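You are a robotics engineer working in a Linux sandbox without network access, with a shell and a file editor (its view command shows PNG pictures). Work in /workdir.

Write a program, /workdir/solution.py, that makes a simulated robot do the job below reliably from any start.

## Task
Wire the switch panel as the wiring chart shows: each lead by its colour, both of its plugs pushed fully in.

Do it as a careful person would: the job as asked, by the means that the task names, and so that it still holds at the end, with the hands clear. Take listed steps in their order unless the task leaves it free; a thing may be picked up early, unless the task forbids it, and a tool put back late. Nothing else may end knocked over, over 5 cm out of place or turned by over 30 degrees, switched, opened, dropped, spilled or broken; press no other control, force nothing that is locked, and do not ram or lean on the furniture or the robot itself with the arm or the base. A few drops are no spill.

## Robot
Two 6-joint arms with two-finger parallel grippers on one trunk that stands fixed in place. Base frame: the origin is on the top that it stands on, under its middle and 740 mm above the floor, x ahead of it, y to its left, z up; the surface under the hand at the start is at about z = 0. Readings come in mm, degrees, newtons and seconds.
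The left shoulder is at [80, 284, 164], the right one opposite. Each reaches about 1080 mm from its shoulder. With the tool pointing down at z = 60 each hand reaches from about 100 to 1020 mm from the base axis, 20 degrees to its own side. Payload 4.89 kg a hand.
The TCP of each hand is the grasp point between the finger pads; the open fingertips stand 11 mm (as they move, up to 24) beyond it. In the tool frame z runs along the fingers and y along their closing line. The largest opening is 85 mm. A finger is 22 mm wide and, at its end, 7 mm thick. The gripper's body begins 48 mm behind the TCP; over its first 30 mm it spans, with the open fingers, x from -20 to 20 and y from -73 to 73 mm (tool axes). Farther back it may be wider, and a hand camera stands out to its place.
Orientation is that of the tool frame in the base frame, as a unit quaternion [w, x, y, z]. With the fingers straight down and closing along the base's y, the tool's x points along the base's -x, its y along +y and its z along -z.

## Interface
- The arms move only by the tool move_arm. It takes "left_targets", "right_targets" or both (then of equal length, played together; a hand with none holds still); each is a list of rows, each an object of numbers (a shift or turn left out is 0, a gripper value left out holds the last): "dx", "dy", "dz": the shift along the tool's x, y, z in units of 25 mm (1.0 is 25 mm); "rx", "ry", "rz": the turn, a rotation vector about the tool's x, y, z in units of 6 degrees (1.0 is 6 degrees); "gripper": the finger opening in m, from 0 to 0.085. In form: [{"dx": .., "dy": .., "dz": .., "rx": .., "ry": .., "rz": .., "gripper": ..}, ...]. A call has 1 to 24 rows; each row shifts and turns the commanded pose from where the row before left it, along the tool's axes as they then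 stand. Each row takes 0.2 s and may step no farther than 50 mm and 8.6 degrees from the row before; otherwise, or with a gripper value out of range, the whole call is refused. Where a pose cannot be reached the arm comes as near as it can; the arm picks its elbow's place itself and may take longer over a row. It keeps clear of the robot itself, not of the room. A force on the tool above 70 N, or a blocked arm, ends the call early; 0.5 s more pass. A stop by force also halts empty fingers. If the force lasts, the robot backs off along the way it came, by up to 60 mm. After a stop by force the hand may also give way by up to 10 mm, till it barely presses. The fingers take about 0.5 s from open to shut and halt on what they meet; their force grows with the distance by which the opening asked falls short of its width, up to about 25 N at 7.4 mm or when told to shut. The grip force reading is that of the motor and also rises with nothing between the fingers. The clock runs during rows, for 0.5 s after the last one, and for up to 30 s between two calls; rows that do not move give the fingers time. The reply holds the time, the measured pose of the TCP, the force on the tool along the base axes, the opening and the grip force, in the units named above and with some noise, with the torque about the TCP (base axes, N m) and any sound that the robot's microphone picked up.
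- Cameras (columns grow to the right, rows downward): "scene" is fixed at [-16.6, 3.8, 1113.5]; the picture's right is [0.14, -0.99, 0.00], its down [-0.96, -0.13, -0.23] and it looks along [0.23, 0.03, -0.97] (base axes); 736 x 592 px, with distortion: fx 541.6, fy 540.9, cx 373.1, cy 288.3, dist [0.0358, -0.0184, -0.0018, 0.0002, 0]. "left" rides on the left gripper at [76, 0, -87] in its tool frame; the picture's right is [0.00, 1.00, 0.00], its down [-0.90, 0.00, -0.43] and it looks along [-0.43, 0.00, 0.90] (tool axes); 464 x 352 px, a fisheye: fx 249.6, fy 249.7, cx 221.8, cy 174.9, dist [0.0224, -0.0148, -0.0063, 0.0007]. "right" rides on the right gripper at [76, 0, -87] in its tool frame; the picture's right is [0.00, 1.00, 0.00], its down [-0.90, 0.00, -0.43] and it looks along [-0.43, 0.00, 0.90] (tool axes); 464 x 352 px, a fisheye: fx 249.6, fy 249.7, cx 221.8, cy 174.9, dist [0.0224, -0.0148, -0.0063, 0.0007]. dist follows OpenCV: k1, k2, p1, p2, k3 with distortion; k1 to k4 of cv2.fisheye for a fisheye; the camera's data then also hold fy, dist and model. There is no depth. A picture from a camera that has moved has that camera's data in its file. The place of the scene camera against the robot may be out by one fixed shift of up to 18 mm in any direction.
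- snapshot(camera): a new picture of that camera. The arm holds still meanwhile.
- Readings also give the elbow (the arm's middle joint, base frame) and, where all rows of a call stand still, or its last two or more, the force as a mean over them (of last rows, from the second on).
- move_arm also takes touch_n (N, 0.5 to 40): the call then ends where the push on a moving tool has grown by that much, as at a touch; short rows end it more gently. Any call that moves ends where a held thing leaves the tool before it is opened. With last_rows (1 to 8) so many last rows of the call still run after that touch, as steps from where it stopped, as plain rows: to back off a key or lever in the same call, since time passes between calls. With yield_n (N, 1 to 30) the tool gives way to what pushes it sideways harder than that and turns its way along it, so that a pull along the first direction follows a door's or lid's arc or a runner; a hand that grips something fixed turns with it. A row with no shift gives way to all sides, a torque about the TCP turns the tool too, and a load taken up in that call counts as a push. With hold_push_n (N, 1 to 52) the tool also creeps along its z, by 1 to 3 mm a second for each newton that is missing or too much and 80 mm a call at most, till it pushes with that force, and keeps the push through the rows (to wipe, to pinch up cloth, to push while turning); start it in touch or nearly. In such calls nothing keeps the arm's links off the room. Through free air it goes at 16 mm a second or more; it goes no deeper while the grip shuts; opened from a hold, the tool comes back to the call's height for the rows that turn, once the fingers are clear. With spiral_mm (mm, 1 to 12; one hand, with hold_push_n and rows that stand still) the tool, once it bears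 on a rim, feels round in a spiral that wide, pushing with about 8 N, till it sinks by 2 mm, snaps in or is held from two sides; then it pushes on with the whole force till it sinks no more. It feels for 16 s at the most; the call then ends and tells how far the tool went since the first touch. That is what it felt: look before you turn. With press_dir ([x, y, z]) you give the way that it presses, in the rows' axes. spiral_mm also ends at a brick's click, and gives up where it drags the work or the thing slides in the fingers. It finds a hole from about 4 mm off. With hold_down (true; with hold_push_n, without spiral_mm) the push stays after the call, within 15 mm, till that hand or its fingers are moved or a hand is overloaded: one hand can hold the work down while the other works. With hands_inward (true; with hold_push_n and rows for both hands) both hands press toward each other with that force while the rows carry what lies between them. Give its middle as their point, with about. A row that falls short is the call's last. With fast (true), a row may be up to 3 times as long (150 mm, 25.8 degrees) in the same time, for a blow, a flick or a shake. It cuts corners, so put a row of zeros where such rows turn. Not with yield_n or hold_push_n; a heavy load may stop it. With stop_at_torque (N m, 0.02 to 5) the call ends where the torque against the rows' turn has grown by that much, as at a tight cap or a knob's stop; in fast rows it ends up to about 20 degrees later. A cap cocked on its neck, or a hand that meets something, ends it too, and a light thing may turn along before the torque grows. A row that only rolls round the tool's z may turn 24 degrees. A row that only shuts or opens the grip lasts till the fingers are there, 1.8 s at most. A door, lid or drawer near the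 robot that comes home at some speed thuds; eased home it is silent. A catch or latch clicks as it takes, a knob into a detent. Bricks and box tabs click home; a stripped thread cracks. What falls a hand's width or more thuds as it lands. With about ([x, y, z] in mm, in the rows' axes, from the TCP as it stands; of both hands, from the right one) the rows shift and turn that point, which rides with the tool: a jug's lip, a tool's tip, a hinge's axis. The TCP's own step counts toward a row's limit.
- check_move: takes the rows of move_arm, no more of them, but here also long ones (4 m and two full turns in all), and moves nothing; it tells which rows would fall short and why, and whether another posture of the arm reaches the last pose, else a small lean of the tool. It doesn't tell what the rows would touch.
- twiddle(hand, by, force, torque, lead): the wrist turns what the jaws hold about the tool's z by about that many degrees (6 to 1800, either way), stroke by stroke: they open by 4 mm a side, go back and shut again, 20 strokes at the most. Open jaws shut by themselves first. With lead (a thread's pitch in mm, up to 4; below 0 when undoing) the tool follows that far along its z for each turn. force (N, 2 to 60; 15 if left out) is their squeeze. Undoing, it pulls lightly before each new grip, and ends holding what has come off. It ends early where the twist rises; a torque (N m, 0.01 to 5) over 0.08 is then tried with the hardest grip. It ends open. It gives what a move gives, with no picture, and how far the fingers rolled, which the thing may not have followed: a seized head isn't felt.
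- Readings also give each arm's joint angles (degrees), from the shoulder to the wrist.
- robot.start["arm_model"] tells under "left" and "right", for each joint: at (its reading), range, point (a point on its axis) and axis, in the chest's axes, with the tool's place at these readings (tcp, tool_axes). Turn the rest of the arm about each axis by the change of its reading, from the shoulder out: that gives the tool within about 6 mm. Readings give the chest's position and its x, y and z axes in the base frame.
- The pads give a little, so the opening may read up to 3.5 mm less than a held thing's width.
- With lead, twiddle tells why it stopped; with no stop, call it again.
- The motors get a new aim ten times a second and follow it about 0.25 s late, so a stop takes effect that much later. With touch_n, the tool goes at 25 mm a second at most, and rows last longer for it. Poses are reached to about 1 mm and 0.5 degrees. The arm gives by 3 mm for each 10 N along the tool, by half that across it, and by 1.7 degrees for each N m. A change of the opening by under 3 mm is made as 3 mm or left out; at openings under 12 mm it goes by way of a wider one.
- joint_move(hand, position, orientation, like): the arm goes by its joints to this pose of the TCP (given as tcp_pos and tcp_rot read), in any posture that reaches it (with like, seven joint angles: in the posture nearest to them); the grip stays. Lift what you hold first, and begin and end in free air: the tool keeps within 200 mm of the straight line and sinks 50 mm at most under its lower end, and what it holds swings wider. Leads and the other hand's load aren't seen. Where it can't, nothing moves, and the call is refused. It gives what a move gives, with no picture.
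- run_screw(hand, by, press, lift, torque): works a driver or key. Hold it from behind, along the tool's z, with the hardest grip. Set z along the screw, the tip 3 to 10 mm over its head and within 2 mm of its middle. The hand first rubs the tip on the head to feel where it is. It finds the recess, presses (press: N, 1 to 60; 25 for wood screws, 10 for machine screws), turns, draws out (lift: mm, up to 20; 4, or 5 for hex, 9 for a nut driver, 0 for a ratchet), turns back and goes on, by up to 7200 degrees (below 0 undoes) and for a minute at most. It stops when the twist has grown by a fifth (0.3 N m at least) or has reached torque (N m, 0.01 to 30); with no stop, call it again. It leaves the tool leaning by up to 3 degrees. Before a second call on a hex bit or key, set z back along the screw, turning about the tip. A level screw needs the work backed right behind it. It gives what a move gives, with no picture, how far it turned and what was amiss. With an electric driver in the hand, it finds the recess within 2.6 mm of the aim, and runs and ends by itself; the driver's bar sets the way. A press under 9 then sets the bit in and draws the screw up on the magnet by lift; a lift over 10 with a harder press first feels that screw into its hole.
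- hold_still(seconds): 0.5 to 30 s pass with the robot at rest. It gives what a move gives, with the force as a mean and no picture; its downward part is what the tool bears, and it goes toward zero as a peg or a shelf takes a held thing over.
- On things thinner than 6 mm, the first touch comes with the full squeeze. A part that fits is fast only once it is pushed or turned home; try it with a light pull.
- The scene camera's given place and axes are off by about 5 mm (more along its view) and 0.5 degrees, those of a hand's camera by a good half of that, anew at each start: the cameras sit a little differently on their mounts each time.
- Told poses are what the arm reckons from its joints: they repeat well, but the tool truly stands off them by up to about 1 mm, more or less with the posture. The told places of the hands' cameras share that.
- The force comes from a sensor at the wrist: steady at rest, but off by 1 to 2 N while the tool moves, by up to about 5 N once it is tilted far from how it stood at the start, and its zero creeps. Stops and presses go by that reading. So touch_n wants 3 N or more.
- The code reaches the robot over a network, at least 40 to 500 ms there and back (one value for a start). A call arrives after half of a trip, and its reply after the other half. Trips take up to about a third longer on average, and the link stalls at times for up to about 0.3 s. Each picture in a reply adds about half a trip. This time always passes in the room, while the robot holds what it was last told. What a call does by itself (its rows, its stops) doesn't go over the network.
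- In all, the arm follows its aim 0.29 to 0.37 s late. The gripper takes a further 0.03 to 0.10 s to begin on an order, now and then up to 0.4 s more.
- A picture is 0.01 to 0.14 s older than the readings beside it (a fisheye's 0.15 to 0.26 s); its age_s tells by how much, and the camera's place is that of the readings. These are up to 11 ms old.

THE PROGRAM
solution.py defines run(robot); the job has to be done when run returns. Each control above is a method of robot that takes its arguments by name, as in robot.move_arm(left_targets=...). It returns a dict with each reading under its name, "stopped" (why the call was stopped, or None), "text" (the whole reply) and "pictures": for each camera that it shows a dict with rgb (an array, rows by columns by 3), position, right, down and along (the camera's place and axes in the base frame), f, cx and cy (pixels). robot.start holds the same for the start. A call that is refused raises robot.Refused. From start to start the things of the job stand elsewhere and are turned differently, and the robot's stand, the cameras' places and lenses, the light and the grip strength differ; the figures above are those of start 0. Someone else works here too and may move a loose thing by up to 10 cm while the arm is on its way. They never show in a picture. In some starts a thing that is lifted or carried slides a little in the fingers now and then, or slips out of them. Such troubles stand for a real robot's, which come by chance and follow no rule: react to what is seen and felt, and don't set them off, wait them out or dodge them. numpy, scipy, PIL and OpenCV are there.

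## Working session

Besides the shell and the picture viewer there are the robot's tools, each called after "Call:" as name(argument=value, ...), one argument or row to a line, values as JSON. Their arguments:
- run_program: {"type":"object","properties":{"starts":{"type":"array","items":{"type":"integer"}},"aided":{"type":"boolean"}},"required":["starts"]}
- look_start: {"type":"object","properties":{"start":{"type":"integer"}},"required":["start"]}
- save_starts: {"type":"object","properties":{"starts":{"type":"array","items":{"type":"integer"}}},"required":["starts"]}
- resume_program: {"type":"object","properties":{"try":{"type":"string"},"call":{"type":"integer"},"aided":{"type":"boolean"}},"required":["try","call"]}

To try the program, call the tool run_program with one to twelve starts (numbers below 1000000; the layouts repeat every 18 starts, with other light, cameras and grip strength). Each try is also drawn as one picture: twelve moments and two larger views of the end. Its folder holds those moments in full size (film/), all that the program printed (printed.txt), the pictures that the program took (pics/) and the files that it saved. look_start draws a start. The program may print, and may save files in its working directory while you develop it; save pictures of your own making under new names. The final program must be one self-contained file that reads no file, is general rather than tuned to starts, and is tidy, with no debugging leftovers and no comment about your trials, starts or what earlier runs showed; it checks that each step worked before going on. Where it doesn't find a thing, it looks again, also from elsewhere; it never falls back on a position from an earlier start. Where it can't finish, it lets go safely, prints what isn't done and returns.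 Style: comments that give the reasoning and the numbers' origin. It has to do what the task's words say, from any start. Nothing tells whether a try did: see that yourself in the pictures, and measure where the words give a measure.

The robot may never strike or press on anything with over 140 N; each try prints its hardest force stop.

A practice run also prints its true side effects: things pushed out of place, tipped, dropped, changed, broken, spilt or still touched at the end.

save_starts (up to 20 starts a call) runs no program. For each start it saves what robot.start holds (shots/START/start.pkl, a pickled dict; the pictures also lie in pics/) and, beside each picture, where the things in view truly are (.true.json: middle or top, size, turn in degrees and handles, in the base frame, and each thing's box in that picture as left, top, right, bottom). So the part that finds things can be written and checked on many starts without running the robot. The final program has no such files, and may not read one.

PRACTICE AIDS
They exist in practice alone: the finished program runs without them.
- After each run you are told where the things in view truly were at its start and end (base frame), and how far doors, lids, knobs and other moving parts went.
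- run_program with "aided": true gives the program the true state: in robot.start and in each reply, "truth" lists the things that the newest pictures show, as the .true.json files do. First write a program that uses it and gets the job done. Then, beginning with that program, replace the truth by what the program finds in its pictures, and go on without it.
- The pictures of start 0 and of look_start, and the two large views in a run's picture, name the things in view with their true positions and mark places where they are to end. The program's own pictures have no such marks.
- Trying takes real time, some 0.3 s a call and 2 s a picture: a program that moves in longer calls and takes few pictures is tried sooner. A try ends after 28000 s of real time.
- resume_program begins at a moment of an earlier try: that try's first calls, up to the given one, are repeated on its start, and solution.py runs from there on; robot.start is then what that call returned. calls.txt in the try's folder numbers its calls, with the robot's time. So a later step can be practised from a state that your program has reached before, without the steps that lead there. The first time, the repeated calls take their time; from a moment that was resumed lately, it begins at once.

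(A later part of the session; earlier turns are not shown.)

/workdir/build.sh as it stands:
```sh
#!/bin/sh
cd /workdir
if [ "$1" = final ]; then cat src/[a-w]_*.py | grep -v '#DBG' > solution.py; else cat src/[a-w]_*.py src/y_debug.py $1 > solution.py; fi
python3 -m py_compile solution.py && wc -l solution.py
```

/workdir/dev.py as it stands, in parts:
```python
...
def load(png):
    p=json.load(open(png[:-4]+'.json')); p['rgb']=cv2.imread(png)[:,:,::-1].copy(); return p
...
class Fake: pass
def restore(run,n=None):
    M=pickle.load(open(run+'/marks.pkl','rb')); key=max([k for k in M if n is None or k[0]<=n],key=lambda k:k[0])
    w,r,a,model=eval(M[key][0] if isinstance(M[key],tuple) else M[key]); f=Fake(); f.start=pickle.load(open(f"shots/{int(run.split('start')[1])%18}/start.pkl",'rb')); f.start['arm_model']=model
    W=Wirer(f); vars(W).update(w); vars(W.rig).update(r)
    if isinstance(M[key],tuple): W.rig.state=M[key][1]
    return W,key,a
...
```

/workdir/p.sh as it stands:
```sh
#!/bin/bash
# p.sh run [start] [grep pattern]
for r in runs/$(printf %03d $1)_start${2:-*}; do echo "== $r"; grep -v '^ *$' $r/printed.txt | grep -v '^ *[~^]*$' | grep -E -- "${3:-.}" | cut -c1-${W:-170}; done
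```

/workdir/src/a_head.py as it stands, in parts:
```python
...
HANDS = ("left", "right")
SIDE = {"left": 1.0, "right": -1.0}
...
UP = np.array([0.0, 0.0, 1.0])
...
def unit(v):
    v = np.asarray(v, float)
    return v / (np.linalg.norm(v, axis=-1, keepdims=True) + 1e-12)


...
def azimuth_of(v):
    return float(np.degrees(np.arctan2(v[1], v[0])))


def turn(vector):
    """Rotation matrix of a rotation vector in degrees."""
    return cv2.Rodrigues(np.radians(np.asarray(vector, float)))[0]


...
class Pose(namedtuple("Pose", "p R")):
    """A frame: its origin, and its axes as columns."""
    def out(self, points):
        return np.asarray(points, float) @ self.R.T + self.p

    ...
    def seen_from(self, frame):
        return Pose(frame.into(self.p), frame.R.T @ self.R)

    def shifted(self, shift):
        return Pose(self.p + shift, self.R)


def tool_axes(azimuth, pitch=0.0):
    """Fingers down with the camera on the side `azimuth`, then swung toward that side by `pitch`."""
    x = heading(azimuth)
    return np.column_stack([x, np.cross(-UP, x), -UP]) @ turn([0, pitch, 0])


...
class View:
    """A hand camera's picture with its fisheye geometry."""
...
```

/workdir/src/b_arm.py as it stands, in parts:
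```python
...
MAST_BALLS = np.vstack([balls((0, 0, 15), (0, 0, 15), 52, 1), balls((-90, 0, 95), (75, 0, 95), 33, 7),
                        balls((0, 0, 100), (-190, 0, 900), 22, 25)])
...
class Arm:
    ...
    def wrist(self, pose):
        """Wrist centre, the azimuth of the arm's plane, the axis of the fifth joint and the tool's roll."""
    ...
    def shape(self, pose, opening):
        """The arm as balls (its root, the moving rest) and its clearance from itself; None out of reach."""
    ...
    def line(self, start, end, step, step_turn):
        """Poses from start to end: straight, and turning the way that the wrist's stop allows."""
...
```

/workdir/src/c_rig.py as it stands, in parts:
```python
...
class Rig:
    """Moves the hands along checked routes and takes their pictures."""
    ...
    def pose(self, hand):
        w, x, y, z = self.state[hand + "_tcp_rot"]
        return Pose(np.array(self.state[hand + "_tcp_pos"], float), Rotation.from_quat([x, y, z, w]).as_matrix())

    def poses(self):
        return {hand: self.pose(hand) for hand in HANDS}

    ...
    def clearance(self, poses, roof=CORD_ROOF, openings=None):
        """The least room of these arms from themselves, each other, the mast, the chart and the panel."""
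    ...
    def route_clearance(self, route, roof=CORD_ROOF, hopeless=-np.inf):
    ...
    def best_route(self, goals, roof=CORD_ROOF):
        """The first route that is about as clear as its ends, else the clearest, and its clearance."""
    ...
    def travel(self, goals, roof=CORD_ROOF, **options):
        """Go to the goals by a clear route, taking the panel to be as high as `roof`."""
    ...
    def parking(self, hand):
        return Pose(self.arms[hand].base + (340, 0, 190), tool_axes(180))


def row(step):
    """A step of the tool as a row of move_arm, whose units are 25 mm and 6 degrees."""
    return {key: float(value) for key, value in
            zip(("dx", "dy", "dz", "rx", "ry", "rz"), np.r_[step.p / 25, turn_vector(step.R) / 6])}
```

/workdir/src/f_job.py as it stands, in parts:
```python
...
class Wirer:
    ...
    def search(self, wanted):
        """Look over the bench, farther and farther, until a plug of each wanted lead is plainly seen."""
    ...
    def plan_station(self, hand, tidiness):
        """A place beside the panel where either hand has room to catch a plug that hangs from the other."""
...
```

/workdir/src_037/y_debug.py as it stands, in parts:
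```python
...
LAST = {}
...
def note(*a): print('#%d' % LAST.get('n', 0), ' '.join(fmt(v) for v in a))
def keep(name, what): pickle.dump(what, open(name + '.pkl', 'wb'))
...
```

Call:
run_program(
  starts=[1027,5601,23224,72386,13996,162246,270049,422224,558135,800003],
  aided=false,
)

```text
start 1027: the program ran to its end; ended at 1013 s after 487 calls; force stops 0; side effects: none; picture: runs/037_start1027/film.png
truly, at the start (base frame, mm): brown lead middle [144.0, 189.0, 3.0]; brown plug middle [119.0, 107.0, 6.0], turned -89.0 degrees; brown plug middle [163.0, 106.0, 6.0], turned -97.0 degrees; red lead middle [169.0, -315.0, 3.0]; red plug middle [149.0, -232.0, 6.0], turned -92.0 degrees; red plug middle [193.0, -233.0, 6.0], turned -90.0 degrees; blue lead middle [312.0, 312.0, 3.0]; blue plug middle [308.0, 226.0, 6.0], turned -76.0 degrees; blue plug middle [351.0, 235.0, 6.0], turned -81.0 degrees; orange lead middle [276.0, -364.0, 3.0]; orange plug middle [230.0, -292.0, 6.0], turned -78.0 degrees; orange plug middle [272.0, -279.0, 6.0], turned -74.0 degrees; yellow lead middle [383.0, 254.0, 3.0]; yellow plug middle [359.0, 171.0, 6.0], turned -98.0 degrees; yellow plug middle [403.0, 171.0, 6.0], turned -97.0 degrees; purple lead middle [464.0, -377.0, 3.0]
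truly, at the end (base frame, mm): brown lead middle [316.0, 39.0, 103.0]; brown plug middle [303.0, 82.0, 41.0], turned 71.0 degrees; brown plug middle [263.0, 31.0, 41.0], turned -139.0 degrees; red lead middle [302.0, 16.0, 50.0]; red plug middle [341.0, -11.0, 41.0], turned -92.0 degrees; red plug middle [263.0, -7.0, 41.0], turned -31.0 degrees; blue lead middle [367.0, -2.0, 82.0]; blue plug middle [341.0, 82.0, 41.0], turned 90.0 degrees; blue plug middle [341.0, -87.0, 41.0], turned -46.0 degrees; orange lead middle [305.0, -85.0, 52.0]; orange plug middle [263.0, -67.0, 41.0], turned 96.0 degrees; orange plug middle [341.0, -49.0, 41.0], turned -173.0 degrees; yellow lead middle [309.0, -89.0, 97.0]; yellow plug middle [263.0, -105.0, 41.0], turned 161.0 degrees; yellow plug middle [313.0, -144.0, 41.0], turned -64.0 degrees; purple lead middle [369.0, -58.0, 91.0]
orange lead: a plug slipped out of the fingers
All six leads are wired.

start 5601: the program ran to its end; ended at 1297 s after 537 calls; force stops 0; side effects: none; picture: runs/037_start5601/film.png
truly, at the start (base frame, mm): brown lead middle [211.0, 297.0, 4.0]; brown plug middle [146.0, 240.0, 6.0], turned -73.0 degrees; brown plug middle [183.0, 216.0, 6.0], turned -74.0 degrees; red lead middle [123.0, -196.0, 3.0]; red plug middle [80.0, -122.0, 6.0], turned -75.0 degrees; red plug middle [122.0, -110.0, 6.0], turned -73.0 degrees; blue lead middle [243.0, 332.0, 3.0]; blue plug middle [255.0, 248.0, 6.0], turned -67.0 degrees; blue plug middle [296.0, 265.0, 6.0], turned -68.0 degrees; orange lead middle [260.0, -304.0, 3.0]; orange plug middle [222.0, -227.0, 6.0], turned -84.0 degrees; orange plug middle [265.0, -218.0, 6.0], turned -80.0 degrees; yellow lead middle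 [444.0, 307.0, 3.0]; yellow plug middle [457.0, 222.0, 6.0], turned -68.0 degrees; yellow plug middle [497.0, 239.0, 6.0], turned -73.0 degrees; purple lead middle [402.0, -327.0, 3.0]
truly, at the end (base frame, mm): brown lead middle [262.0, 114.0, 117.0]; brown plug middle [263.0, 81.0, 41.0], turned -79.0 degrees; brown plug middle [303.0, 132.0, 41.0], turned -35.0 degrees; red lead middle [309.0, 80.0, 63.0]; red plug middle [341.0, 39.0, 41.0], turned 178.0 degrees; red plug middle [263.0, 43.0, 41.0], turned 0.0 degrees; blue lead middle [308.0, 45.0, 79.0]; blue plug middle [341.0, -37.0, 41.0], turned -46.0 degrees; blue plug middle [341.0, 132.0, 41.0], turned 89.0 degrees; orange lead middle [291.0, 35.0, 77.0]; orange plug middle [341.0, 1.0, 41.0], turned -176.0 degrees; orange plug middle [263.0, -17.0, 41.0], turned 21.0 degrees; yellow lead middle [310.0, -38.0, 93.0]; yellow plug middle [263.0, -55.0, 41.0], turned 146.0 degrees; yellow plug middle [313.0, -94.0, 41.0], turned -64.0 degrees; purple lead middle [314.0, -8.0, 84.0]
brown lead: the plug was not caught by its faces
brown lead: the plug was not caught by its faces
All six leads are wired.

start 23224: the program ran to its end; ended at 997 s after 490 calls; force stops 0; side effects: none; picture: runs/037_start23224/film.png
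truly, at the start (base frame, mm): brown lead middle [144.0, 199.0, 3.0]; brown plug middle [120.0, 116.0, 6.0], turned -88.0 degrees; brown plug middle [164.0, 115.0, 6.0], turned -96.0 degrees; red lead middle [230.0, -316.0, 3.0]; red plug middle [219.0, -231.0, 6.0], turned -98.0 degrees; red plug middle [263.0, -237.0, 6.0], turned -96.0 degrees; blue lead middle [303.0, 311.0, 3.0]; blue plug middle [287.0, 227.0, 6.0], turned -84.0 degrees; blue plug middle [331.0, 230.0, 6.0], turned -89.0 degrees; orange lead middle [343.0, -314.0, 3.0]; orange plug middle [310.0, -234.0, 6.0], turned -88.0 degrees; orange plug middle [354.0, -229.0, 6.0], turned -84.0 degrees; yellow lead middle [405.0, 259.0, 3.0]; yellow plug middle [412.0, 174.0, 6.0], turned -72.0 degrees; yellow plug middle [453.0, 188.0, 6.0], turned -76.0 degrees; purple lead middle [427.0, -349.0, 3.0]
truly, at the end (base frame, mm): brown lead middle [316.0, 39.0, 104.0]; brown plug middle [303.0, 82.0, 41.0], turned 70.0 degrees; brown plug middle [263.0, 31.0, 41.0], turned -139.0 degrees; red lead middle [299.0, -49.0, 55.0]; red plug middle [263.0, -7.0, 41.0], turned -32.0 degrees; red plug middle [341.0, -11.0, 41.0], turned 180.0 degrees; blue lead middle [309.0, -5.0, 73.0]; blue plug middle [341.0, -87.0, 41.0], turned -45.0 degrees; blue plug middle [341.0, 82.0, 41.0], turned 90.0 degrees; orange lead middle [304.0, -95.0, 78.0]; orange plug middle [263.0, -67.0, 41.0], turned 5.0 degrees; orange plug middle [341.0, -49.0, 41.0], turned -173.0 degrees; yellow lead middle [261.0, -149.0, 100.0]; yellow plug middle [313.0, -144.0, 41.0], turned -64.0 degrees; yellow plug middle [263.0, -105.0, 41.0], turned 161.0 degrees; purple lead middle [369.0, -59.0, 91.0]
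red lead: a plug slipped out of the fingers
All six leads are wired.

start 72386: the program ran to its end; ended at 940 s after 456 calls; force stops 0; side effects: none; picture: runs/037_start72386/film.png
truly, at the start (base frame, mm): brown lead middle [150.0, 216.0, 3.0]; brown plug middle [108.0, 141.0, 6.0], turned -101.0 degrees; brown plug middle [151.0, 130.0, 6.0], turned -109.0 degrees; red lead middle [195.0, -341.0, 3.0]; red plug middle [204.0, -255.0, 6.0], turned -111.0 degrees; red plug middle [245.0, -271.0, 6.0], turned -109.0 degrees; blue lead middle [296.0, 257.0, 3.0]; blue plug middle [286.0, 172.0, 6.0], turned -80.0 degrees; blue plug middle [329.0, 178.0, 6.0], turned -85.0 degrees; orange lead middle [305.0, -359.0, 3.0]; orange plug middle [285.0, -276.0, 6.0], turned -97.0 degrees; orange plug middle [329.0, -277.0, 6.0], turned -93.0 degrees; yellow lead middle [486.0, 244.0, 3.0]; yellow plug middle [466.0, 160.0, 6.0], turned -90.0 degrees; yellow plug middle [510.0, 161.0, 6.0], turned -94.0 degrees; purple lead middle [427.0, -326.0, 3.0]
truly, at the end (base frame, mm): brown lead middle [319.0, 38.0, 99.0]; brown plug middle [303.0, 82.0, 41.0], turned 71.0 degrees; brown plug middle [263.0, 31.0, 41.0], turned -139.0 degrees; red lead middle [301.0, -51.0, 58.0]; red plug middle [263.0, -7.0, 41.0], turned -32.0 degrees; red plug middle [341.0, -11.0, 41.0], turned 179.0 degrees; blue lead middle [308.0, -4.0, 76.0]; blue plug middle [341.0, -87.0, 41.0], turned -45.0 degrees; blue plug middle [341.0, 82.0, 41.0], turned 90.0 degrees; orange lead middle [284.0, -21.0, 79.0]; orange plug middle [341.0, -49.0, 41.0], turned -175.0 degrees; orange plug middle [263.0, -67.0, 41.0], turned 7.0 degrees; yellow lead middle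 [262.0, -148.0, 101.0]; yellow plug middle [313.0, -144.0, 41.0], turned -64.0 degrees; yellow plug middle [263.0, -105.0, 41.0], turned 161.0 degrees; purple lead middle [368.0, -59.0, 92.0]
All six leads are wired.

start 13996: the program ran to its end; ended at 1155 s after 527 calls; force stops 0; side effects: none; picture: runs/037_start13996/film.png
truly, at the start (base frame, mm): brown lead middle [175.0, 260.0, 3.0]; brown plug middle [132.0, 185.0, 6.0], turned -102.0 degrees; brown plug middle [174.0, 174.0, 6.0], turned -110.0 degrees; red lead middle [267.0, -385.0, 3.0]; red plug middle [201.0, -334.0, 6.0], turned -50.0 degrees; red plug middle [233.0, -304.0, 6.0], turned -53.0 degrees; blue lead middle [332.0, 243.0, 3.0]; blue plug middle [285.0, 172.0, 6.0], turned -107.0 degrees; blue plug middle [326.0, 157.0, 6.0], turned -112.0 degrees; orange lead middle [335.0, -389.0, 3.0]; orange plug middle [303.0, -308.0, 6.0], turned -107.0 degrees; orange plug middle [347.0, -305.0, 6.0], turned -93.0 degrees; yellow lead middle [454.0, 236.0, 3.0]; yellow plug middle [445.0, 151.0, 6.0], turned -83.0 degrees; yellow plug middle [488.0, 157.0, 6.0], turned -87.0 degrees; purple lead middle [431.0, -401.0, 3.0]
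truly, at the end (base frame, mm): brown lead middle [308.0, -24.0, 69.0]; brown plug middle [303.0, 32.0, 41.0], turned -18.0 degrees; brown plug middle [263.0, -19.0, 41.0], turned -154.0 degrees; red lead middle [306.0, -92.0, 106.0]; red plug middle [263.0, -57.0, 41.0], turned -1.0 degrees; red plug middle [341.0, -61.0, 41.0], turned 180.0 degrees; blue lead middle [360.0, -55.0, 66.0]; blue plug middle [341.0, 32.0, 41.0], turned 90.0 degrees; blue plug middle [341.0, -137.0, 41.0], turned -45.0 degrees; orange lead middle [293.0, -65.0, 74.0]; orange plug middle [341.0, -99.0, 41.0], turned -173.0 degrees; orange plug middle [263.0, -117.0, 41.0], turned 7.0 degrees; yellow lead middle [306.0, -137.0, 95.0]; yellow plug middle [263.0, -155.0, 41.0], turned 162.0 degrees; yellow plug middle [313.0, -194.0, 41.0], turned -66.0 degrees; purple lead middle [362.0, -108.0, 71.0]
red lead: the right hand fell short
red lead: the right hand fell short
red lead: the right hand fell short
red lead: the right hand fell short
red lead: the right hand fell short
red lead: the right hand fell short
putting a lead down: the right hand fell short
putting a lead down: the right hand fell short
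putting a lead down: the right hand fell short
All six leads are wired.

start 162246: the program ran to its end; ended at 1076 s after 479 calls; force stops 0; side effects: none; picture: runs/037_start162246/film.png
truly, at the start (base frame, mm): brown lead middle [143.0, 267.0, 3.0]; brown plug middle [108.0, 189.0, 6.0], turned -96.0 degrees; brown plug middle [152.0, 182.0, 6.0], turned -104.0 degrees; red lead middle [145.0, -262.0, 3.0]; red plug middle [149.0, -176.0, 6.0], turned -108.0 degrees; red plug middle [191.0, -189.0, 6.0], turned -106.0 degrees; blue lead middle [299.0, 380.0, 3.0]; blue plug middle [261.0, 303.0, 6.0], turned -99.0 degrees; blue plug middle [305.0, 295.0, 6.0], turned -104.0 degrees; orange lead middle [264.0, -216.0, 3.0]; orange plug middle [235.0, -135.0, 6.0], turned -91.0 degrees; orange plug middle [279.0, -131.0, 6.0], turned -87.0 degrees; yellow lead middle [435.0, 414.0, 3.0]; yellow plug middle [401.0, 336.0, 6.0], turned -100.0 degrees; yellow plug middle [445.0, 329.0, 6.0], turned -105.0 degrees; purple lead middle [458.0, -291.0, 3.0]
truly, at the end (base frame, mm): brown lead middle [313.0, 126.0, 73.0]; brown plug middle [303.0, 182.0, 41.0], turned -19.0 degrees; brown plug middle [263.0, 131.0, 41.0], turned -154.0 degrees; red lead middle [306.0, 125.0, 59.0]; red plug middle [341.0, 89.0, 41.0], turned -92.0 degrees; red plug middle [263.0, 93.0, 41.0], turned -1.0 degrees; blue lead middle [309.0, 96.0, 80.0]; blue plug middle [341.0, 13.0, 41.0], turned -45.0 degrees; blue plug middle [341.0, 182.0, 41.0], turned 90.0 degrees; orange lead middle [301.0, 3.0, 80.0]; orange plug middle [263.0, 33.0, 41.0], turned -10.0 degrees; orange plug middle [341.0, 51.0, 41.0], turned -173.0 degrees; yellow lead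 middle [305.0, 7.0, 105.0]; yellow plug middle [263.0, -5.0, 41.0], turned 161.0 degrees; yellow plug middle [313.0, -44.0, 41.0], turned -64.0 degrees; purple lead middle [372.0, 41.0, 77.0]
purple lead: stopped in row 9 (right hand): the held thing left the tool; the commanded pose is now the measured one
All six leads are wired.

start 270049: the program ran to its end; ended at 990 s after 463 calls; force stops 0; side effects: none; picture: runs/037_start270049/film.png
truly, at the start (base frame, mm): brown lead middle [126.0, 262.0, 3.0]; brown plug middle [148.0, 179.0, 6.0], turned -57.0 degrees; brown plug middle [186.0, 202.0, 6.0], turned -65.0 degrees; red lead middle [270.0, -350.0, 4.0]; red plug middle [217.0, -278.0, 6.0], turned -61.0 degrees; red plug middle [259.0, -268.0, 6.0], turned -65.0 degrees; blue lead middle [354.0, 288.0, 3.0]; blue plug middle [290.0, 231.0, 6.0], turned -123.0 degrees; blue plug middle [326.0, 207.0, 6.0], turned -161.0 degrees; orange lead middle [324.0, -341.0, 4.0]; orange plug middle [308.0, -258.0, 6.0], turned -99.0 degrees; orange plug middle [351.0, -259.0, 6.0], turned 173.0 degrees; yellow lead middle [414.0, 341.0, 4.0]; yellow plug middle [387.0, 260.0, 6.0], turned -93.0 degrees; yellow plug middle [431.0, 257.0, 6.0], turned -68.0 degrees; purple lead middle [398.0, -386.0, 3.0]
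truly, at the end (base frame, mm): brown lead middle [252.0, 86.0, 79.0]; brown plug middle [263.0, 31.0, 41.0], turned -139.0 degrees; brown plug middle [303.0, 82.0, 41.0], turned 71.0 degrees; red lead middle [303.0, -50.0, 63.0]; red plug middle [263.0, -7.0, 41.0], turned 11.0 degrees; red plug middle [341.0, -11.0, 41.0], turned 178.0 degrees; blue lead middle [367.0, -1.0, 82.0]; blue plug middle [341.0, 82.0, 41.0], turned 90.0 degrees; blue plug middle [341.0, -87.0, 41.0], turned -46.0 degrees; orange lead middle [290.0, -17.0, 81.0]; orange plug middle [341.0, -49.0, 41.0], turned -175.0 degrees; orange plug middle [263.0, -67.0, 41.0], turned 6.0 degrees; yellow lead middle [308.0, -88.0, 96.0]; yellow plug middle [263.0, -105.0, 41.0], turned 161.0 degrees; yellow plug middle [313.0, -144.0, 41.0], turned -64.0 degrees; purple lead middle [314.0, -58.0, 85.0]
All six leads are wired.

start 422224: the program ran to its end; ended at 1002 s after 464 calls; force stops 0; side effects: none; picture: runs/037_start422224/film.png
truly, at the start (base frame, mm): brown lead middle [108.0, 251.0, 3.0]; brown plug middle [76.0, 171.0, 6.0], turned -94.0 degrees; brown plug middle [120.0, 166.0, 6.0], turned -102.0 degrees; red lead middle [205.0, -361.0, 3.0]; red plug middle [149.0, -296.0, 6.0], turned -64.0 degrees; red plug middle [188.0, -277.0, 6.0], turned -62.0 degrees; blue lead middle [262.0, 281.0, 3.0]; blue plug middle [260.0, 196.0, 6.0], turned -74.0 degrees; blue plug middle [303.0, 206.0, 6.0], turned -79.0 degrees; orange lead middle [279.0, -336.0, 3.0]; orange plug middle [255.0, -254.0, 6.0], turned -94.0 degrees; orange plug middle [299.0, -253.0, 6.0], turned -90.0 degrees; yellow lead middle [388.0, 295.0, 3.0]; yellow plug middle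 [398.0, 211.0, 6.0], turned -69.0 degrees; yellow plug middle [439.0, 227.0, 6.0], turned -74.0 degrees; purple lead middle [428.0, -395.0, 3.0]
truly, at the end (base frame, mm): brown lead middle [319.0, 35.0, 94.0]; brown plug middle [303.0, 82.0, 41.0], turned 71.0 degrees; brown plug middle [263.0, 31.0, 41.0], turned -139.0 degrees; red lead middle [305.0, -53.0, 64.0]; red plug middle [263.0, -7.0, 41.0], turned -34.0 degrees; red plug middle [341.0, -11.0, 41.0], turned 179.0 degrees; blue lead middle [309.0, -4.0, 67.0]; blue plug middle [341.0, -87.0, 41.0], turned -46.0 degrees; blue plug middle [341.0, 82.0, 41.0], turned 90.0 degrees; orange lead middle [288.0, -18.0, 66.0]; orange plug middle [341.0, -49.0, 41.0], turned -175.0 degrees; orange plug middle [263.0, -67.0, 41.0], turned 6.0 degrees; yellow lead middle [309.0, -89.0, 98.0]; yellow plug middle [263.0, -105.0, 41.0], turned 161.0 degrees; yellow plug middle [313.0, -144.0, 41.0], turned -64.0 degrees; purple lead middle [314.0, -58.0, 82.0]
All six leads are wired.

start 558135: the program ran to its end; ended at 1048 s after 481 calls; force stops 0; side effects: none; picture: runs/037_start558135/film.png
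truly, at the start (base frame, mm): brown lead middle [258.0, 299.0, 3.0]; brown plug middle [190.0, 247.0, 6.0], turned -127.0 degrees; brown plug middle [225.0, 220.0, 6.0], turned -129.0 degrees; red lead middle [233.0, -337.0, 3.0]; red plug middle [174.0, -275.0, 6.0], turned -61.0 degrees; red plug middle [213.0, -254.0, 6.0], turned -59.0 degrees; blue lead middle [308.0, 300.0, 6.0]; blue plug middle [275.0, 218.0, 6.0], turned -100.0 degrees; blue plug middle [319.0, 218.0, 6.0], turned 72.0 degrees; orange lead middle [336.0, -396.0, 3.0]; orange plug middle [283.0, -328.0, 6.0], turned -73.0 degrees; orange plug middle [324.0, -311.0, 6.0], turned -69.0 degrees; yellow lead middle [366.0, 277.0, 4.0]; yellow plug middle [381.0, 192.0, 6.0], turned -25.0 degrees; yellow plug middle [420.0, 211.0, 6.0], turned -21.0 degrees; purple lead middle [463.0, -395.0, 3.0]
truly, at the end (base frame, mm): brown lead middle [253.0, 88.0, 77.0]; brown plug middle [263.0, 31.0, 41.0], turned -139.0 degrees; brown plug middle [303.0, 82.0, 41.0], turned 71.0 degrees; red lead middle [304.0, -52.0, 61.0]; red plug middle [263.0, -7.0, 41.0], turned -32.0 degrees; red plug middle [341.0, -11.0, 41.0], turned 179.0 degrees; blue lead middle [310.0, -5.0, 65.0]; blue plug middle [341.0, -87.0, 41.0], turned -46.0 degrees; blue plug middle [341.0, 82.0, 41.0], turned 90.0 degrees; orange lead middle [307.0, -96.0, 62.0]; orange plug middle [263.0, -67.0, 41.0], turned 5.0 degrees; orange plug middle [341.0, -49.0, 41.0], turned -172.0 degrees; yellow lead middle [290.0, -129.0, 120.0]; yellow plug middle [313.0, -144.0, 41.0], turned 116.0 degrees; yellow plug middle [263.0, -105.0, 41.0], turned -109.0 degrees; purple lead middle [368.0, -59.0, 93.0]
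yellow lead: the plug was not caught by its faces
All six leads are wired.

start 800003: the program ran to its end; ended at 1236 s after 576 calls; force stops 0; side effects: none; picture: runs/037_start800003/film.png
truly, at the start (base frame, mm): brown lead middle [205.0, 440.0, 3.0]; brown plug middle [232.0, 359.0, 6.0], turned -54.0 degrees; brown plug middle [269.0, 383.0, 6.0], turned -62.0 degrees; red lead middle [103.0, -249.0, 3.0]; red plug middle [107.0, -163.0, 6.0], turned -107.0 degrees; red plug middle [149.0, -177.0, 6.0], turned -105.0 degrees; blue lead middle [286.0, 359.0, 3.0]; blue plug middle [307.0, 276.0, 6.0], turned -59.0 degrees; blue plug middle [345.0, 297.0, 6.0], turned -64.0 degrees; orange lead middle [238.0, -227.0, 3.0]; orange plug middle [260.0, -144.0, 6.0], turned -125.0 degrees; orange plug middle [298.0, -166.0, 6.0], turned -121.0 degrees; yellow lead middle [476.0, 358.0, 3.0]; yellow plug middle [442.0, 279.0, 6.0], turned -99.0 degrees; yellow plug middle [486.0, 273.0, 6.0], turned -104.0 degrees; purple lead middle [439.0, -280.0, 3.0]
truly, at the end (base frame, mm): brown lead middle [295.0, 162.0, 121.0]; brown plug middle [263.0, 131.0, 41.0], turned -64.0 degrees; brown plug middle [303.0, 182.0, 41.0], turned -19.0 degrees; red lead middle [301.0, 97.0, 50.0]; red plug middle [263.0, 93.0, 41.0], turned 89.0 degrees; red plug middle [341.0, 89.0, 41.0], turned 89.0 degrees; blue lead middle [307.0, 94.0, 79.0]; blue plug middle [341.0, 13.0, 41.0], turned 44.0 degrees; blue plug middle [341.0, 182.0, 41.0], turned 89.0 degrees; orange lead middle [298.0, 1.0, 77.0]; orange plug middle [263.0, 33.0, 41.0], turned -9.0 degrees; orange plug middle [341.0, 51.0, 41.0], turned -172.0 degrees; yellow lead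 middle [310.0, 12.0, 93.0]; yellow plug middle [264.0, -5.0, 41.0], turned 162.0 degrees; yellow plug middle [313.0, -44.0, 41.0], turned -64.0 degrees; purple lead middle [369.0, 41.0, 92.0]
red lead: the right hand fell short
red lead: the left hand fell short
blue lead: the plug was not caught by its faces
brown lead: the plug was not caught by its faces
All six leads are wired.
```

```bash
cd /workdir; cp solution.py solution_037.py; ls runs/037_start13996 runs/037_start13996/film | tr '\n' ' '; head -3 runs/037_start13996/calls.txt | cut -c1-200; sed -n '24,100p' runs/037_start13996/calls.txt | cut -c1-70 | tr -s ' ' | tr '\n' ';'; ls runs/037_start13996/pics | grep png | head -30 | tr '\n' ' '
```

```text
runs/037_start13996: calls.txt film film.png pics printed.txt solution.py  runs/037_start13996/film: 00_0s.png 01_50s.png 02_87s.png 03_125s.png 04_180s.png 05_266s.png 06_415s.png 07_574s.png 08_746s.png 09_876s.png 10_1025s.png 11_1155s.png 1 1.4 s move_arm
2 4.5 s move_arm
3 4.7 s snapshot
24 50.4 s move_arm;25 50.6 s snapshot;26 53.1 s move_arm;27 58.5 s move_arm;28 58.7 s snapshot;29 61.7 s move_arm;30 63.9 s move_arm;31 65.1 s move_arm;32 66.9 s move_arm;33 68.3 s move_arm;34 69.9 s move_arm;35 71.6 s hold_still;36 73.0 s move_arm;37 74.1 s move_arm;38 75.8 s hold_still;39 77.1 s move_arm;40 78.2 s move_arm;41 79.9 s hold_still;42 81.3 s move_arm;43 82.4 s move_arm;44 84.2 s hold_still;45 85.6 s move_arm;46 86.7 s move_arm;47 88.4 s hold_still;48 89.8 s move_arm;49 90.8 s move_arm;50 92.6 s hold_still;51 94.3 s hold_still;52 95.7 s move_arm;53 96.9 s move_arm;54 98.5 s hold_still;55 100.0 s move_arm;56 101.1 s move_arm;57 102.8 s hold_still;58 104.2 s move_arm;59 105.3 s move_arm;60 106.5 s move_arm;61 112.0 s move_arm;62 112.2 s snapshot;63 114.4 s move_arm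;64 118.3 s move_arm;65 118.5 s snapshot;66 121.8 s move_arm;67 123.8 s move_arm;68 125.1 s move_arm;69 126.9 s move_arm;70 128.3 s move_arm;71 131.9 s move_arm;72 137.6 s move_arm;73 138.6 s move_arm;74 139.8 s move_arm;75 142.5 s hold_still;76 145.3 s move_arm;77 145.5 s snapshot;78 149.7 s move_arm;79 149.9 s snapshot;80 152.8 s move_arm;81 153.0 s snapshot;82 155.0 s move_arm;83 157.2 s move_arm;84 157.4 s snapshot;85 159.8 s move_arm;86 159.9 s snapshot;87 161.3 s move_arm;88 162.6 s move_arm;89 165.5 s move_arm;90 167.9 s move_arm;91 169.1 s move_arm;92 171.3 s hold_still;93 173.6 s move_arm;94 174.8 s move_arm;95 177.4 s hold_still;96 180.3 s move_arm;97 180.4 s snapshot;98 184.3 s move_arm;99 184.6 s snapshot;100 187.3 s move_arm;000_left.png 000_right.png 000_scene.png 003_right.png 006_right.png 008_right.png 011_right.png 013_left.png 016_left.png 018_left.png 021_left.png 023_left.png 026_right.png 028_right.png 031_right.png 035_right.png 078_right.png 082_right.png 097_left.png 100_left.png 102_left.png 105_left.png 108_left.png 121_right.png 123_right.png 125_right.png 129_right.png 131_right.png 165_left.png 168_left.png 
```

```bash
cd /workdir && cat > /tmp/res_tail.py <<'EOF'

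class Done(BaseException): pass
_send = Rig.send; _move = Rig.move
def move(self, goals, *a, **k):
    before = self.poses(); j = {h: self.state[h + '_joint angles'] for h in HANDS}
    try: _move(self, goals, *a, **k)
    except Trouble as t:
        for h in goals:
            note(h, 'from', before[h].p, before[h].R[:, 2], azimuth_of(before[h].R[:, 0]), 'roll', self.arms[h].wrist(before[h])[3], j[h])
            note(h, 'goal', goals[h].p, goals[h].R[:, 2], azimuth_of(goals[h].R[:, 0]), 'roll', self.arms[h].wrist(goals[h])[3])
            note(h, 'got ', self.pose(h).p, self.pose(h).R[:, 2], azimuth_of(self.pose(h).R[:, 0]), 'roll', self.arms[h].wrist(self.pose(h))[3], self.state[h + '_joint angles'])
        print([l for l in self.state['text'].splitlines() if not l.startswith(('left_', 'right_', 'chest', 'time'))])
        LAST['k'] = LAST.get('k', 0) + 1
        if LAST['k'] >= 2: raise Done
        raise
    if LAST['n'] > 130: raise Done
Rig.move = move
_run0 = _run
def _run(robot):
    try: _run0(robot)
    except Done: pass
EOF
./build.sh /tmp/res_tail.py; python3 - <<'EOF'
from dev import *
for n in ('031','035'):
    v=View(load(f'runs/037_start13996/pics/{n}_right.png')); print(v.told.p, v.told.R[:,2], azimuth_of(-v.told.R[:,1]))
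print(pickle.load(open('shots/10/start.pkl','rb'))['arm_model']['right']['range'])
EOF
```

```text
1651 solution.py
[ 209.1 -320.5  285.3] [ 0.27 -0.   -0.96] -179.9172516602693
[ 308.9 -409.6  122.8] [-0.51  0.71 -0.49] -54.40712075808452
[[-170.0, 170.0], [-95.0, 112.0], [0.0, 0.0], [2.0, 164.0], [-66.0, 273.0], [-170.0, 170.0], [-175.0, 175.0]]
```

Call:
resume_program(
  try="037_start13996",
  call=1,
)

```text
start 13996: the program ran to its end; ended at 74 s after 36 calls; force stops 0; side effects: sp red b is still touched; picture: runs/038_start13996/film.png
truly, at the start (base frame, mm): brown lead middle [175.0, 260.0, 3.0]; brown plug middle [132.0, 185.0, 6.0], turned -102.0 degrees; brown plug middle [174.0, 174.0, 6.0], turned -110.0 degrees; red lead middle [267.0, -385.0, 3.0]; red plug middle [201.0, -334.0, 6.0], turned -50.0 degrees; red plug middle [233.0, -304.0, 6.0], turned -53.0 degrees; blue lead middle [332.0, 243.0, 3.0]; blue plug middle [285.0, 172.0, 6.0], turned -107.0 degrees; blue plug middle [326.0, 157.0, 6.0], turned -112.0 degrees; orange lead middle [335.0, -389.0, 3.0]; orange plug middle [303.0, -308.0, 6.0], turned -107.0 degrees; orange plug middle [347.0, -305.0, 6.0], turned -93.0 degrees; yellow lead middle [454.0, 236.0, 3.0]; yellow plug middle [445.0, 151.0, 6.0], turned -83.0 degrees; yellow plug middle [488.0, 157.0, 6.0], turned -87.0 degrees; purple lead middle [431.0, -401.0, 3.0]
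truly, at the end (base frame, mm): brown lead middle [175.0, 260.0, 3.0]; brown plug middle [132.0, 185.0, 6.0], turned -102.0 degrees; brown plug middle [174.0, 174.0, 6.0], turned -110.0 degrees; red lead middle [266.0, -381.0, 58.0]; red plug middle [199.0, -332.0, 9.0], turned -29.0 degrees; red plug middle [235.0, -307.0, 105.0], turned -2.0 degrees; blue lead middle [332.0, 243.0, 3.0]; blue plug middle [285.0, 172.0, 6.0], turned -107.0 degrees; blue plug middle [326.0, 157.0, 6.0], turned -112.0 degrees; orange lead middle [335.0, -389.0, 3.0]; orange plug middle [303.0, -308.0, 6.0], turned -107.0 degrees; orange plug middle [347.0, -305.0, 6.0], turned -93.0 degrees; yellow lead middle [454.0, 236.0, 3.0]; yellow plug middle [445.0, 151.0, 6.0], turned -83.0 degrees; yellow plug middle [488.0, 157.0, 6.0], turned -87.0 degrees; purple lead middle [431.0, -401.0, 3.0]
```

```bash
cd /workdir && W=330 ./p.sh 38 | tail -n +4
```

```text
#25 pick red ((10.24 right [234.9 -307.2 6.0] 0 (180 -35 0) 66.00)) ((0.99 0.00) (0.97 0.00))
#31   width 11.80
#32 station (7.11 [400.0 174.9 140.0])
#34       right hand out of reach, approached as far as the arm can: row 2 (row 2: the arm would meet the robot's body; short by 6.0 mm and 0.0 degrees)
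#34 right from [242.8 -318.2 96.8] [-0.34 0.46 -0.82] -54.05 roll 162.10 (-32.60 -27.80 0.00 146.80 86.00 78.00 -162.20)
#34 right goal [242.8 -318.2 150.0] [-0.34 0.46 -0.82] -54.05 roll 162.10
#34 right got  [242.4 -318.3 126.7] [-0.34 0.46 -0.82] -54.01 roll 162.29 (-32.60 -30.80 0.00 143.20 79.30 78.00 -162.20)
["right hand out of reach, approached as far as the arm can: row 2 (row 2: the arm would meet the robot's body; short by 6.0 mm and 0.0 degrees)", "right joints allow a turn about the tool's z of: [0.0, -10.0]"]
red lead: the right hand fell short
#36       right hand out of reach, approached as far as the arm can: row 1 (row 1: the arm would meet the robot's body; short by 17.0 mm and 0.0 degrees)
#36 right from [242.5 -318.4 126.7] [-0.34 0.46 -0.82] -54.05 roll 162.17 (-32.60 -30.90 0.00 143.20 79.30 78.00 -162.20)
#36 right goal [242.5 -318.4 160.0] [-0.34 0.46 -0.82] -54.05 roll 162.17
#36 right got  [242.5 -318.4 126.7] [-0.34 0.46 -0.82] -54.05 roll 162.17 (-32.60 -30.90 0.00 143.20 79.30 78.00 -162.20)
["right hand out of reach, approached as far as the arm can: row 1 (row 1: the arm would meet the robot's body; short by 17.0 mm and 0.0 degrees)", "right joints allow a turn about the tool's z of: [0.0, -10.0]"]
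end at 73.7 
```

Call:
resume_program(
  try="037_start800003",
  call=1,
)

```text
start 800003: the program ran to its end; ended at 265 s after 131 calls; force stops 0; side effects: sp orange a is still touched; picture: runs/039_start800003/film.png
truly, at the start (base frame, mm): brown lead middle [205.0, 440.0, 3.0]; brown plug middle [232.0, 359.0, 6.0], turned -54.0 degrees; brown plug middle [269.0, 383.0, 6.0], turned -62.0 degrees; red lead middle [103.0, -249.0, 3.0]; red plug middle [107.0, -163.0, 6.0], turned -107.0 degrees; red plug middle [149.0, -177.0, 6.0], turned -105.0 degrees; blue lead middle [286.0, 359.0, 3.0]; blue plug middle [307.0, 276.0, 6.0], turned -59.0 degrees; blue plug middle [345.0, 297.0, 6.0], turned -64.0 degrees; orange lead middle [238.0, -227.0, 3.0]; orange plug middle [260.0, -144.0, 6.0], turned -125.0 degrees; orange plug middle [298.0, -166.0, 6.0], turned -121.0 degrees; yellow lead middle [476.0, 358.0, 3.0]; yellow plug middle [442.0, 279.0, 6.0], turned -99.0 degrees; yellow plug middle [486.0, 273.0, 6.0], turned -104.0 degrees; purple lead middle [439.0, -280.0, 3.0]
truly, at the end (base frame, mm): brown lead middle [205.0, 440.0, 3.0]; brown plug middle [232.0, 359.0, 6.0], turned -54.0 degrees; brown plug middle [269.0, 383.0, 6.0], turned -62.0 degrees; red lead middle [303.0, 56.0, 61.0]; red plug middle [263.0, 93.0, 41.0], turned -2.0 degrees; red plug middle [341.0, 89.0, 41.0], turned 89.0 degrees; blue lead middle [286.0, 359.0, 3.0]; blue plug middle [307.0, 276.0, 6.0], turned -59.0 degrees; blue plug middle [345.0, 297.0, 6.0], turned -64.0 degrees; orange lead middle [447.0, -223.0, 287.0]; orange plug middle [441.0, -276.0, 398.0], turned 161.0 degrees; orange plug middle [436.0, -219.0, 141.0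], turned -77.0 degrees; yellow lead middle [476.0, 358.0, 3.0]; yellow plug middle [442.0, 279.0, 6.0], turned -99.0 degrees; yellow plug middle [486.0, 273.0, 6.0], turned -104.0 degrees; purple lead middle [439.0, -280.0, 3.0]
```

```bash
cd /workdir && W=200 ./p.sh 39 | tail -n +4 | grep -v '^\["\|fit\|catch'; cat > t34.py <<'EOF'
from dev import *
import dev; dev.note=lambda *a: None
W,k,a=restore('runs/038_start13996'); rig=W.rig; print(k); p=rig.pose('right'); print(p.p)
for z in (25,60,97,110,126.7,150,200,260,340):
    q=Pose(np.r_[p.p[:2],z],p.R); root,limbs,own=rig.arms['right'].shape(q,12)
    D=np.linalg.norm(limbs[:29,None,:3]-root[None,:,:3],axis=-1)-limbs[:29,None,3]-root[None,:,3]
    print(z,round(own,1),np.unravel_index(D.argmin(),D.shape),round(rig.clearance({**rig.poses(),'right':q},0),1))
st,goal=W.plan_station('right',.04); print(st,goal.p)
for share in (0,.15,.3,.5,.75,1):
    q=p.shifted((goal.p-p.p)*(share,share,1)); r,c=rig.best_route({'right':q},0); print(share,round(rig.route_clearance([{'right':q}],0),1),len(r),round(c,1))
EOF
python3 t34.py
```

```text
#25 pick red ((17.60 right [147.6 -180.1 6.0] 0 (0 -20 0) 66.00)) ((0.99 0.00) (0.98 0.00))
#31   width 11.90
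#32 station (34.15 [440.0 -220.0 140.0])
#52   width 11.90 [4.3 -0.1 19.6] 
#52 hand_over (71.54)
#73   width 11.90 [4.4 0.0 19.1] 
#73 carry 24.50 (SWITCH 2 BOARD L) (178.72 -1.28) 30 10.23
#79 plug_in left SWITCH 2 178.72 
#81     start [0.4 -0.1 9.2] [0.5 1.1 5.0]
#82     press [0.1 0.0 6.2] [-0.1 2.7 17.4] ()
#82     straighten -0.21 44.04
#84     press [-0.5 0.1 2.0] [-1.7 4.0 22.6] (snap)
#85     press [-0.6 0.0 1.9] [-1.7 3.6 22.9] (snap)
#88   in True 
#89 plug_in right BOARD L -1.28 
#91     start [-0.1 -0.2 9.0] [-0.2 0.0 6.3]
#92     press [0.3 0.0 2.4] [-2.8 -1.5 16.2] (snap)
#93     press [0.4 -0.1 1.1] [-2.9 -3.5 23.5] (snap)
#94     press [0.5 -0.1 1.1] [-2.8 -3.2 23.3] (snap)
#97   in True 
#106 pick orange ((17.37 right [258.0 -147.5 6.0] 0 (0 0 0) 66.00)) ((0.98 0.02) (0.97 0.02))
#112   width 11.90
#113 station (38.01 [440.0 -220.0 140.0])
end at 264.9 
(32, 'hang')
[ 242.6 -318.3   96.9]
25 28.0 (np.int64(12), np.int64(7)) 28.0
60 41.2 (np.int64(12), np.int64(7)) 41.2
97 29.7 (np.int64(6), np.int64(7)) 29.7
110 26.1 (np.int64(6), np.int64(7)) 26.2
126.7 21.9 (np.int64(0), np.int64(7)) 22.0
150 13.4 (np.int64(0), np.int64(7)) 13.4
200 14.0 (np.int64(0), np.int64(7)) 14.1
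260 45.1 (np.int64(0), np.int64(7)) 45.1
340 77.0 (np.int64(0), np.int64(10)) 77.0
[440.   244.88 140.  ] [440.   191.1  398.32]
0 10.6 4 13.4
0.15 24.0 1 24.0
0.3 29.8 1 29.8
0.5 29.8 1 29.8
0.75 29.8 1 29.8
1 29.8 1 29.8
```

```bash
cd /workdir && sed -n '24,135p' runs/037_start800003/calls.txt | awk '{printf "%s:%s:%d ", $1, substr($4,1,1), $2}'; cat > /tmp/res_tail.py <<'EOF'

import re
def _run(robot):
    rig = Rig(robot); rng = np.random.default_rng(1)
    rig.move({h: pose.shifted(UP * max(0, 340 - pose.p[2])) for h, pose in rig.poses().items()})
    rig.travel({h: rig.parking(h) for h in HANDS})
    here = rig.poses(); out = []
    while len(out) < 400:
        h = HANDS[len(out) % 2]
        R = tool_axes(rng.uniform(0, 360), rng.uniform(-38, 38)) @ turn([rng.uniform(-15, 15), 0, 0])
        a = Pose(np.array([rng.uniform(60, 360), SIDE[h] * rng.uniform(-60, 560), rng.choice([25, 60, 100, 150, 200, 260, 340])]), R)
        if not 35 < rig.clearance({**here, h: a}) < 75: continue
        d = unit(rng.normal(size=3) * (1, 1, 0.5)); b = a.shifted(d * 84)
        if b.p[2] < 20 or not -900 < rig.clearance({**here, h: b}) < -5 or rig.route_clearance([{h: a}]) < 34: continue
        at, n = rig.arms[h].line(here[h], a, 1, 1)
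        poses = [at(t) for t in np.linspace(0, 1, 11)] + [a.shifted(d * 6 * i) for i in range(1, 15)]
        try: r = robot._r.check_move(**{h + '_targets': [row(q.seen_from(p)) for p, q in zip(poses, poses[1:])]})
        except robot.Refused as e: print(e); break
        out.append((h, [tuple(p) for p in poses], r['text']))
    keep('probe', (out, robot.start['arm_model'], {h: tuple(p) for h, p in here.items()}))
EOF
./build.sh /tmp/res_tail.py
```

```text
24:m:47 25:s:47 26:m:50 27:m:55 28:s:55 29:m:58 30:m:60 31:m:61 32:m:63 33:m:64 34:m:68 35:m:73 36:m:76 37:m:77 38:h:80 39:m:82 40:s:83 41:m:86 42:s:86 43:m:89 44:s:89 45:m:91 46:m:93 47:s:94 48:m:96 49:s:96 50:m:98 51:m:99 52:m:102 53:m:104 54:m:105 55:h:107 56:m:109 57:m:111 58:h:113 59:m:116 60:s:116 61:m:120 62:s:120 63:m:123 64:s:123 65:m:125 66:m:129 67:s:129 68:m:131 69:h:133 70:m:134 71:h:136 72:m:140 73:m:144 74:m:147 75:m:151 76:m:153 77:m:154 78:m:157 79:m:158 80:m:163 81:s:163 82:m:167 83:m:171 84:s:171 85:m:174 86:m:176 87:m:177 88:m:179 89:m:180 90:m:184 91:m:189 92:m:190 93:m:192 94:h:194 95:m:198 96:s:198 97:m:201 98:s:202 99:m:204 100:s:205 101:m:206 102:m:210 103:s:210 104:m:212 105:s:213 106:m:214 107:m:216 108:m:219 109:m:222 110:m:223 111:h:225 112:m:227 113:m:228 114:h:231 115:m:233 116:s:233 117:m:237 118:s:237 119:m:240 120:s:240 121:m:242 122:m:245 123:s:246 124:m:248 125:s:248 126:m:249 127:m:251 128:m:255 129:m:260 130:m:261 131:m:263 132:m:266 133:m:268 134:m:269 135:m:271 1650 solution.py
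```

Call:
resume_program(
  try="037_start800003",
  call=1,
)

```text
start 800003: the program ran to its end; ended at 87 s after 402 calls; force stops 0; side effects: none; picture: runs/040_start800003/film.png
truly, at the start (base frame, mm): brown lead middle [205.0, 440.0, 3.0]; brown plug middle [232.0, 359.0, 6.0], turned -54.0 degrees; brown plug middle [269.0, 383.0, 6.0], turned -62.0 degrees; red lead middle [103.0, -249.0, 3.0]; red plug middle [107.0, -163.0, 6.0], turned -107.0 degrees; red plug middle [149.0, -177.0, 6.0], turned -105.0 degrees; blue lead middle [286.0, 359.0, 3.0]; blue plug middle [307.0, 276.0, 6.0], turned -59.0 degrees; blue plug middle [345.0, 297.0, 6.0], turned -64.0 degrees; orange lead middle [238.0, -227.0, 3.0]; orange plug middle [260.0, -144.0, 6.0], turned -125.0 degrees; orange plug middle [298.0, -166.0, 6.0], turned -121.0 degrees; yellow lead middle [476.0, 358.0, 3.0]; yellow plug middle [442.0, 279.0, 6.0], turned -99.0 degrees; yellow plug middle [486.0, 273.0, 6.0], turned -104.0 degrees; purple lead middle [439.0, -280.0, 3.0]
truly, at the end (base frame, mm): brown lead middle [205.0, 440.0, 3.0]; brown plug middle [232.0, 359.0, 6.0], turned -54.0 degrees; brown plug middle [269.0, 383.0, 6.0], turned -62.0 degrees; red lead middle [103.0, -249.0, 3.0]; red plug middle [107.0, -163.0, 6.0], turned -107.0 degrees; red plug middle [149.0, -177.0, 6.0], turned -105.0 degrees; blue lead middle [286.0, 359.0, 3.0]; blue plug middle [307.0, 276.0, 6.0], turned -59.0 degrees; blue plug middle [345.0, 297.0, 6.0], turned -64.0 degrees; orange lead middle [238.0, -227.0, 3.0]; orange plug middle [260.0, -144.0, 6.0], turned -125.0 degrees; orange plug middle [298.0, -166.0, 6.0], turned -121.0 degrees; yellow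 lead middle [476.0, 358.0, 3.0]; yellow plug middle [442.0, 279.0, 6.0], turned -99.0 degrees; yellow plug middle [486.0, 273.0, 6.0], turned -104.0 degrees; purple lead middle [439.0, -280.0, 3.0]
```

```bash
cd /workdir && cat > t35.py <<'EOF'
from dev import *
import re,collections
out,model,here=pickle.load(open('runs/040_start800003/probe.pkl','rb')); here={h:Pose(*p) for h,p in here.items()}
f=Fake(); f.start=pickle.load(open('shots/11/start.pkl','rb')); f.start['arm_model']=model; rig=Rig(f)
if len(sys.argv)>1: print([o[2][:260] for o in out if 'short' in o[2]][0])
def part(i): return 'finger' if i<6 else 'link' if i<12 else 'body' if i<18 else 'cam' if i<21 else 'wrist' if i<30 else 'fore'
R=collections.defaultdict(list)
for h,poses,text in out:
    m=re.search(r'row (\d+): ([^;]*); short by ([\d.]+) mm',text)
    if not m: R['free',''].append(0); continue
    i=int(m.group(1)); p,q=Pose(*poses[i-1]),Pose(*poses[i]); b=q.shifted(unit(p.p-q.p)*float(m.group(3)))
    root,limbs,own=rig.arms[h].shape(b,12); c={}
    for name,A,B in (('root',limbs[:30],root),('mast',limbs,MAST_BALLS),('fore',limbs[:21],limbs[30:])):
        D=np.linalg.norm(A[:,None,:3]-B[None,:,:3],axis=-1)-A[:,None,3]-B[None,:,3]; a,k=np.unravel_index(D.argmin(),D.shape)
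        c[part(a)+'-'+name+(str(min(k//4,2)) if name=='root' else '')]=D.min()
    k=min(c,key=c.get); R[m.group(2)[-14:]+('' if i>10 else ' early'),k].append(rig.clearance({**here,h:b},openings={h:12}))
for k in sorted(R): print(k,len(R[k]),np.percentile(R[k],[0,25,50,75,100]).round())
EOF
python3 t35.py 1
```

```text
left hand would fall short: row 24 (row 24: the arm would meet the robot's body; short by 4.0 mm and 0.0 degrees; no clear posture reaches the last pose from here; it does with the tool turned by [-12.0, 9.0, -1.0] degrees about the base axes)Traceback (most recent call last):
  File "/workdir/t35.py", line 12, in <module>
    root,limbs,own=rig.arms[h].shape(b,12); c={}
    ^^^^^^^^^^^^^^
TypeError: cannot unpack non-iterable NoneType object
```

```bash
cd /workdir && sed -i 's/^    root,limbs,own=rig.arms/    if rig.arms[h].shape(b,12) is None: R["none",""].append(0); continue\n    root,limbs,own=rig.arms/' t35.py && python3 t35.py
```

```text
(' the other arm', 'body-fore') 1 [26. 26. 26. 26. 26.]
(' the other arm', 'cam-mast') 1 [29. 29. 29. 29. 29.]
(' the other arm', 'finger-mast') 2 [-3.  6. 16. 26. 35.]
(' the other arm', 'wrist-mast') 1 [-2. -2. -2. -2. -2.]
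("e robot's body", 'body-mast') 17 [-22.  -7.  -6.  -4.  -1.]
("e robot's body", 'body-root1') 3 [ 2. 16. 30. 33. 35.]
("e robot's body", 'cam-fore') 2 [15. 21. 26. 32. 38.]
("e robot's body", 'cam-mast') 8 [-10.  -9.  -9.  -6.  -5.]
("e robot's body", 'cam-root1') 39 [-3.  5. 11. 13. 25.]
("e robot's body", 'finger-mast') 10 [-24.   1.   9.  16.  23.]
("e robot's body", 'finger-root0') 3 [11. 13. 14. 22. 31.]
("e robot's body", 'finger-root1') 48 [ 3. 14. 23. 29. 46.]
("e robot's body", 'fore-mast') 36 [-13.  -5.   3.  11.  40.]
("e robot's body", 'link-mast') 17 [-28.   6.  10.  14.  18.]
("e robot's body", 'link-root0') 1 [40. 40. 40. 40. 40.]
("e robot's body", 'link-root1') 43 [ 1. 26. 31. 38. 46.]
("e robot's body", 'wrist-mast') 6 [-10.  -9.  -7.  -5.   5.]
("e robot's body", 'wrist-root2') 55 [-9. -4. -3. -2.  2.]
('free', '') 103 [0. 0. 0. 0. 0.]
('none', '') 4 [0. 0. 0. 0. 0.]
```

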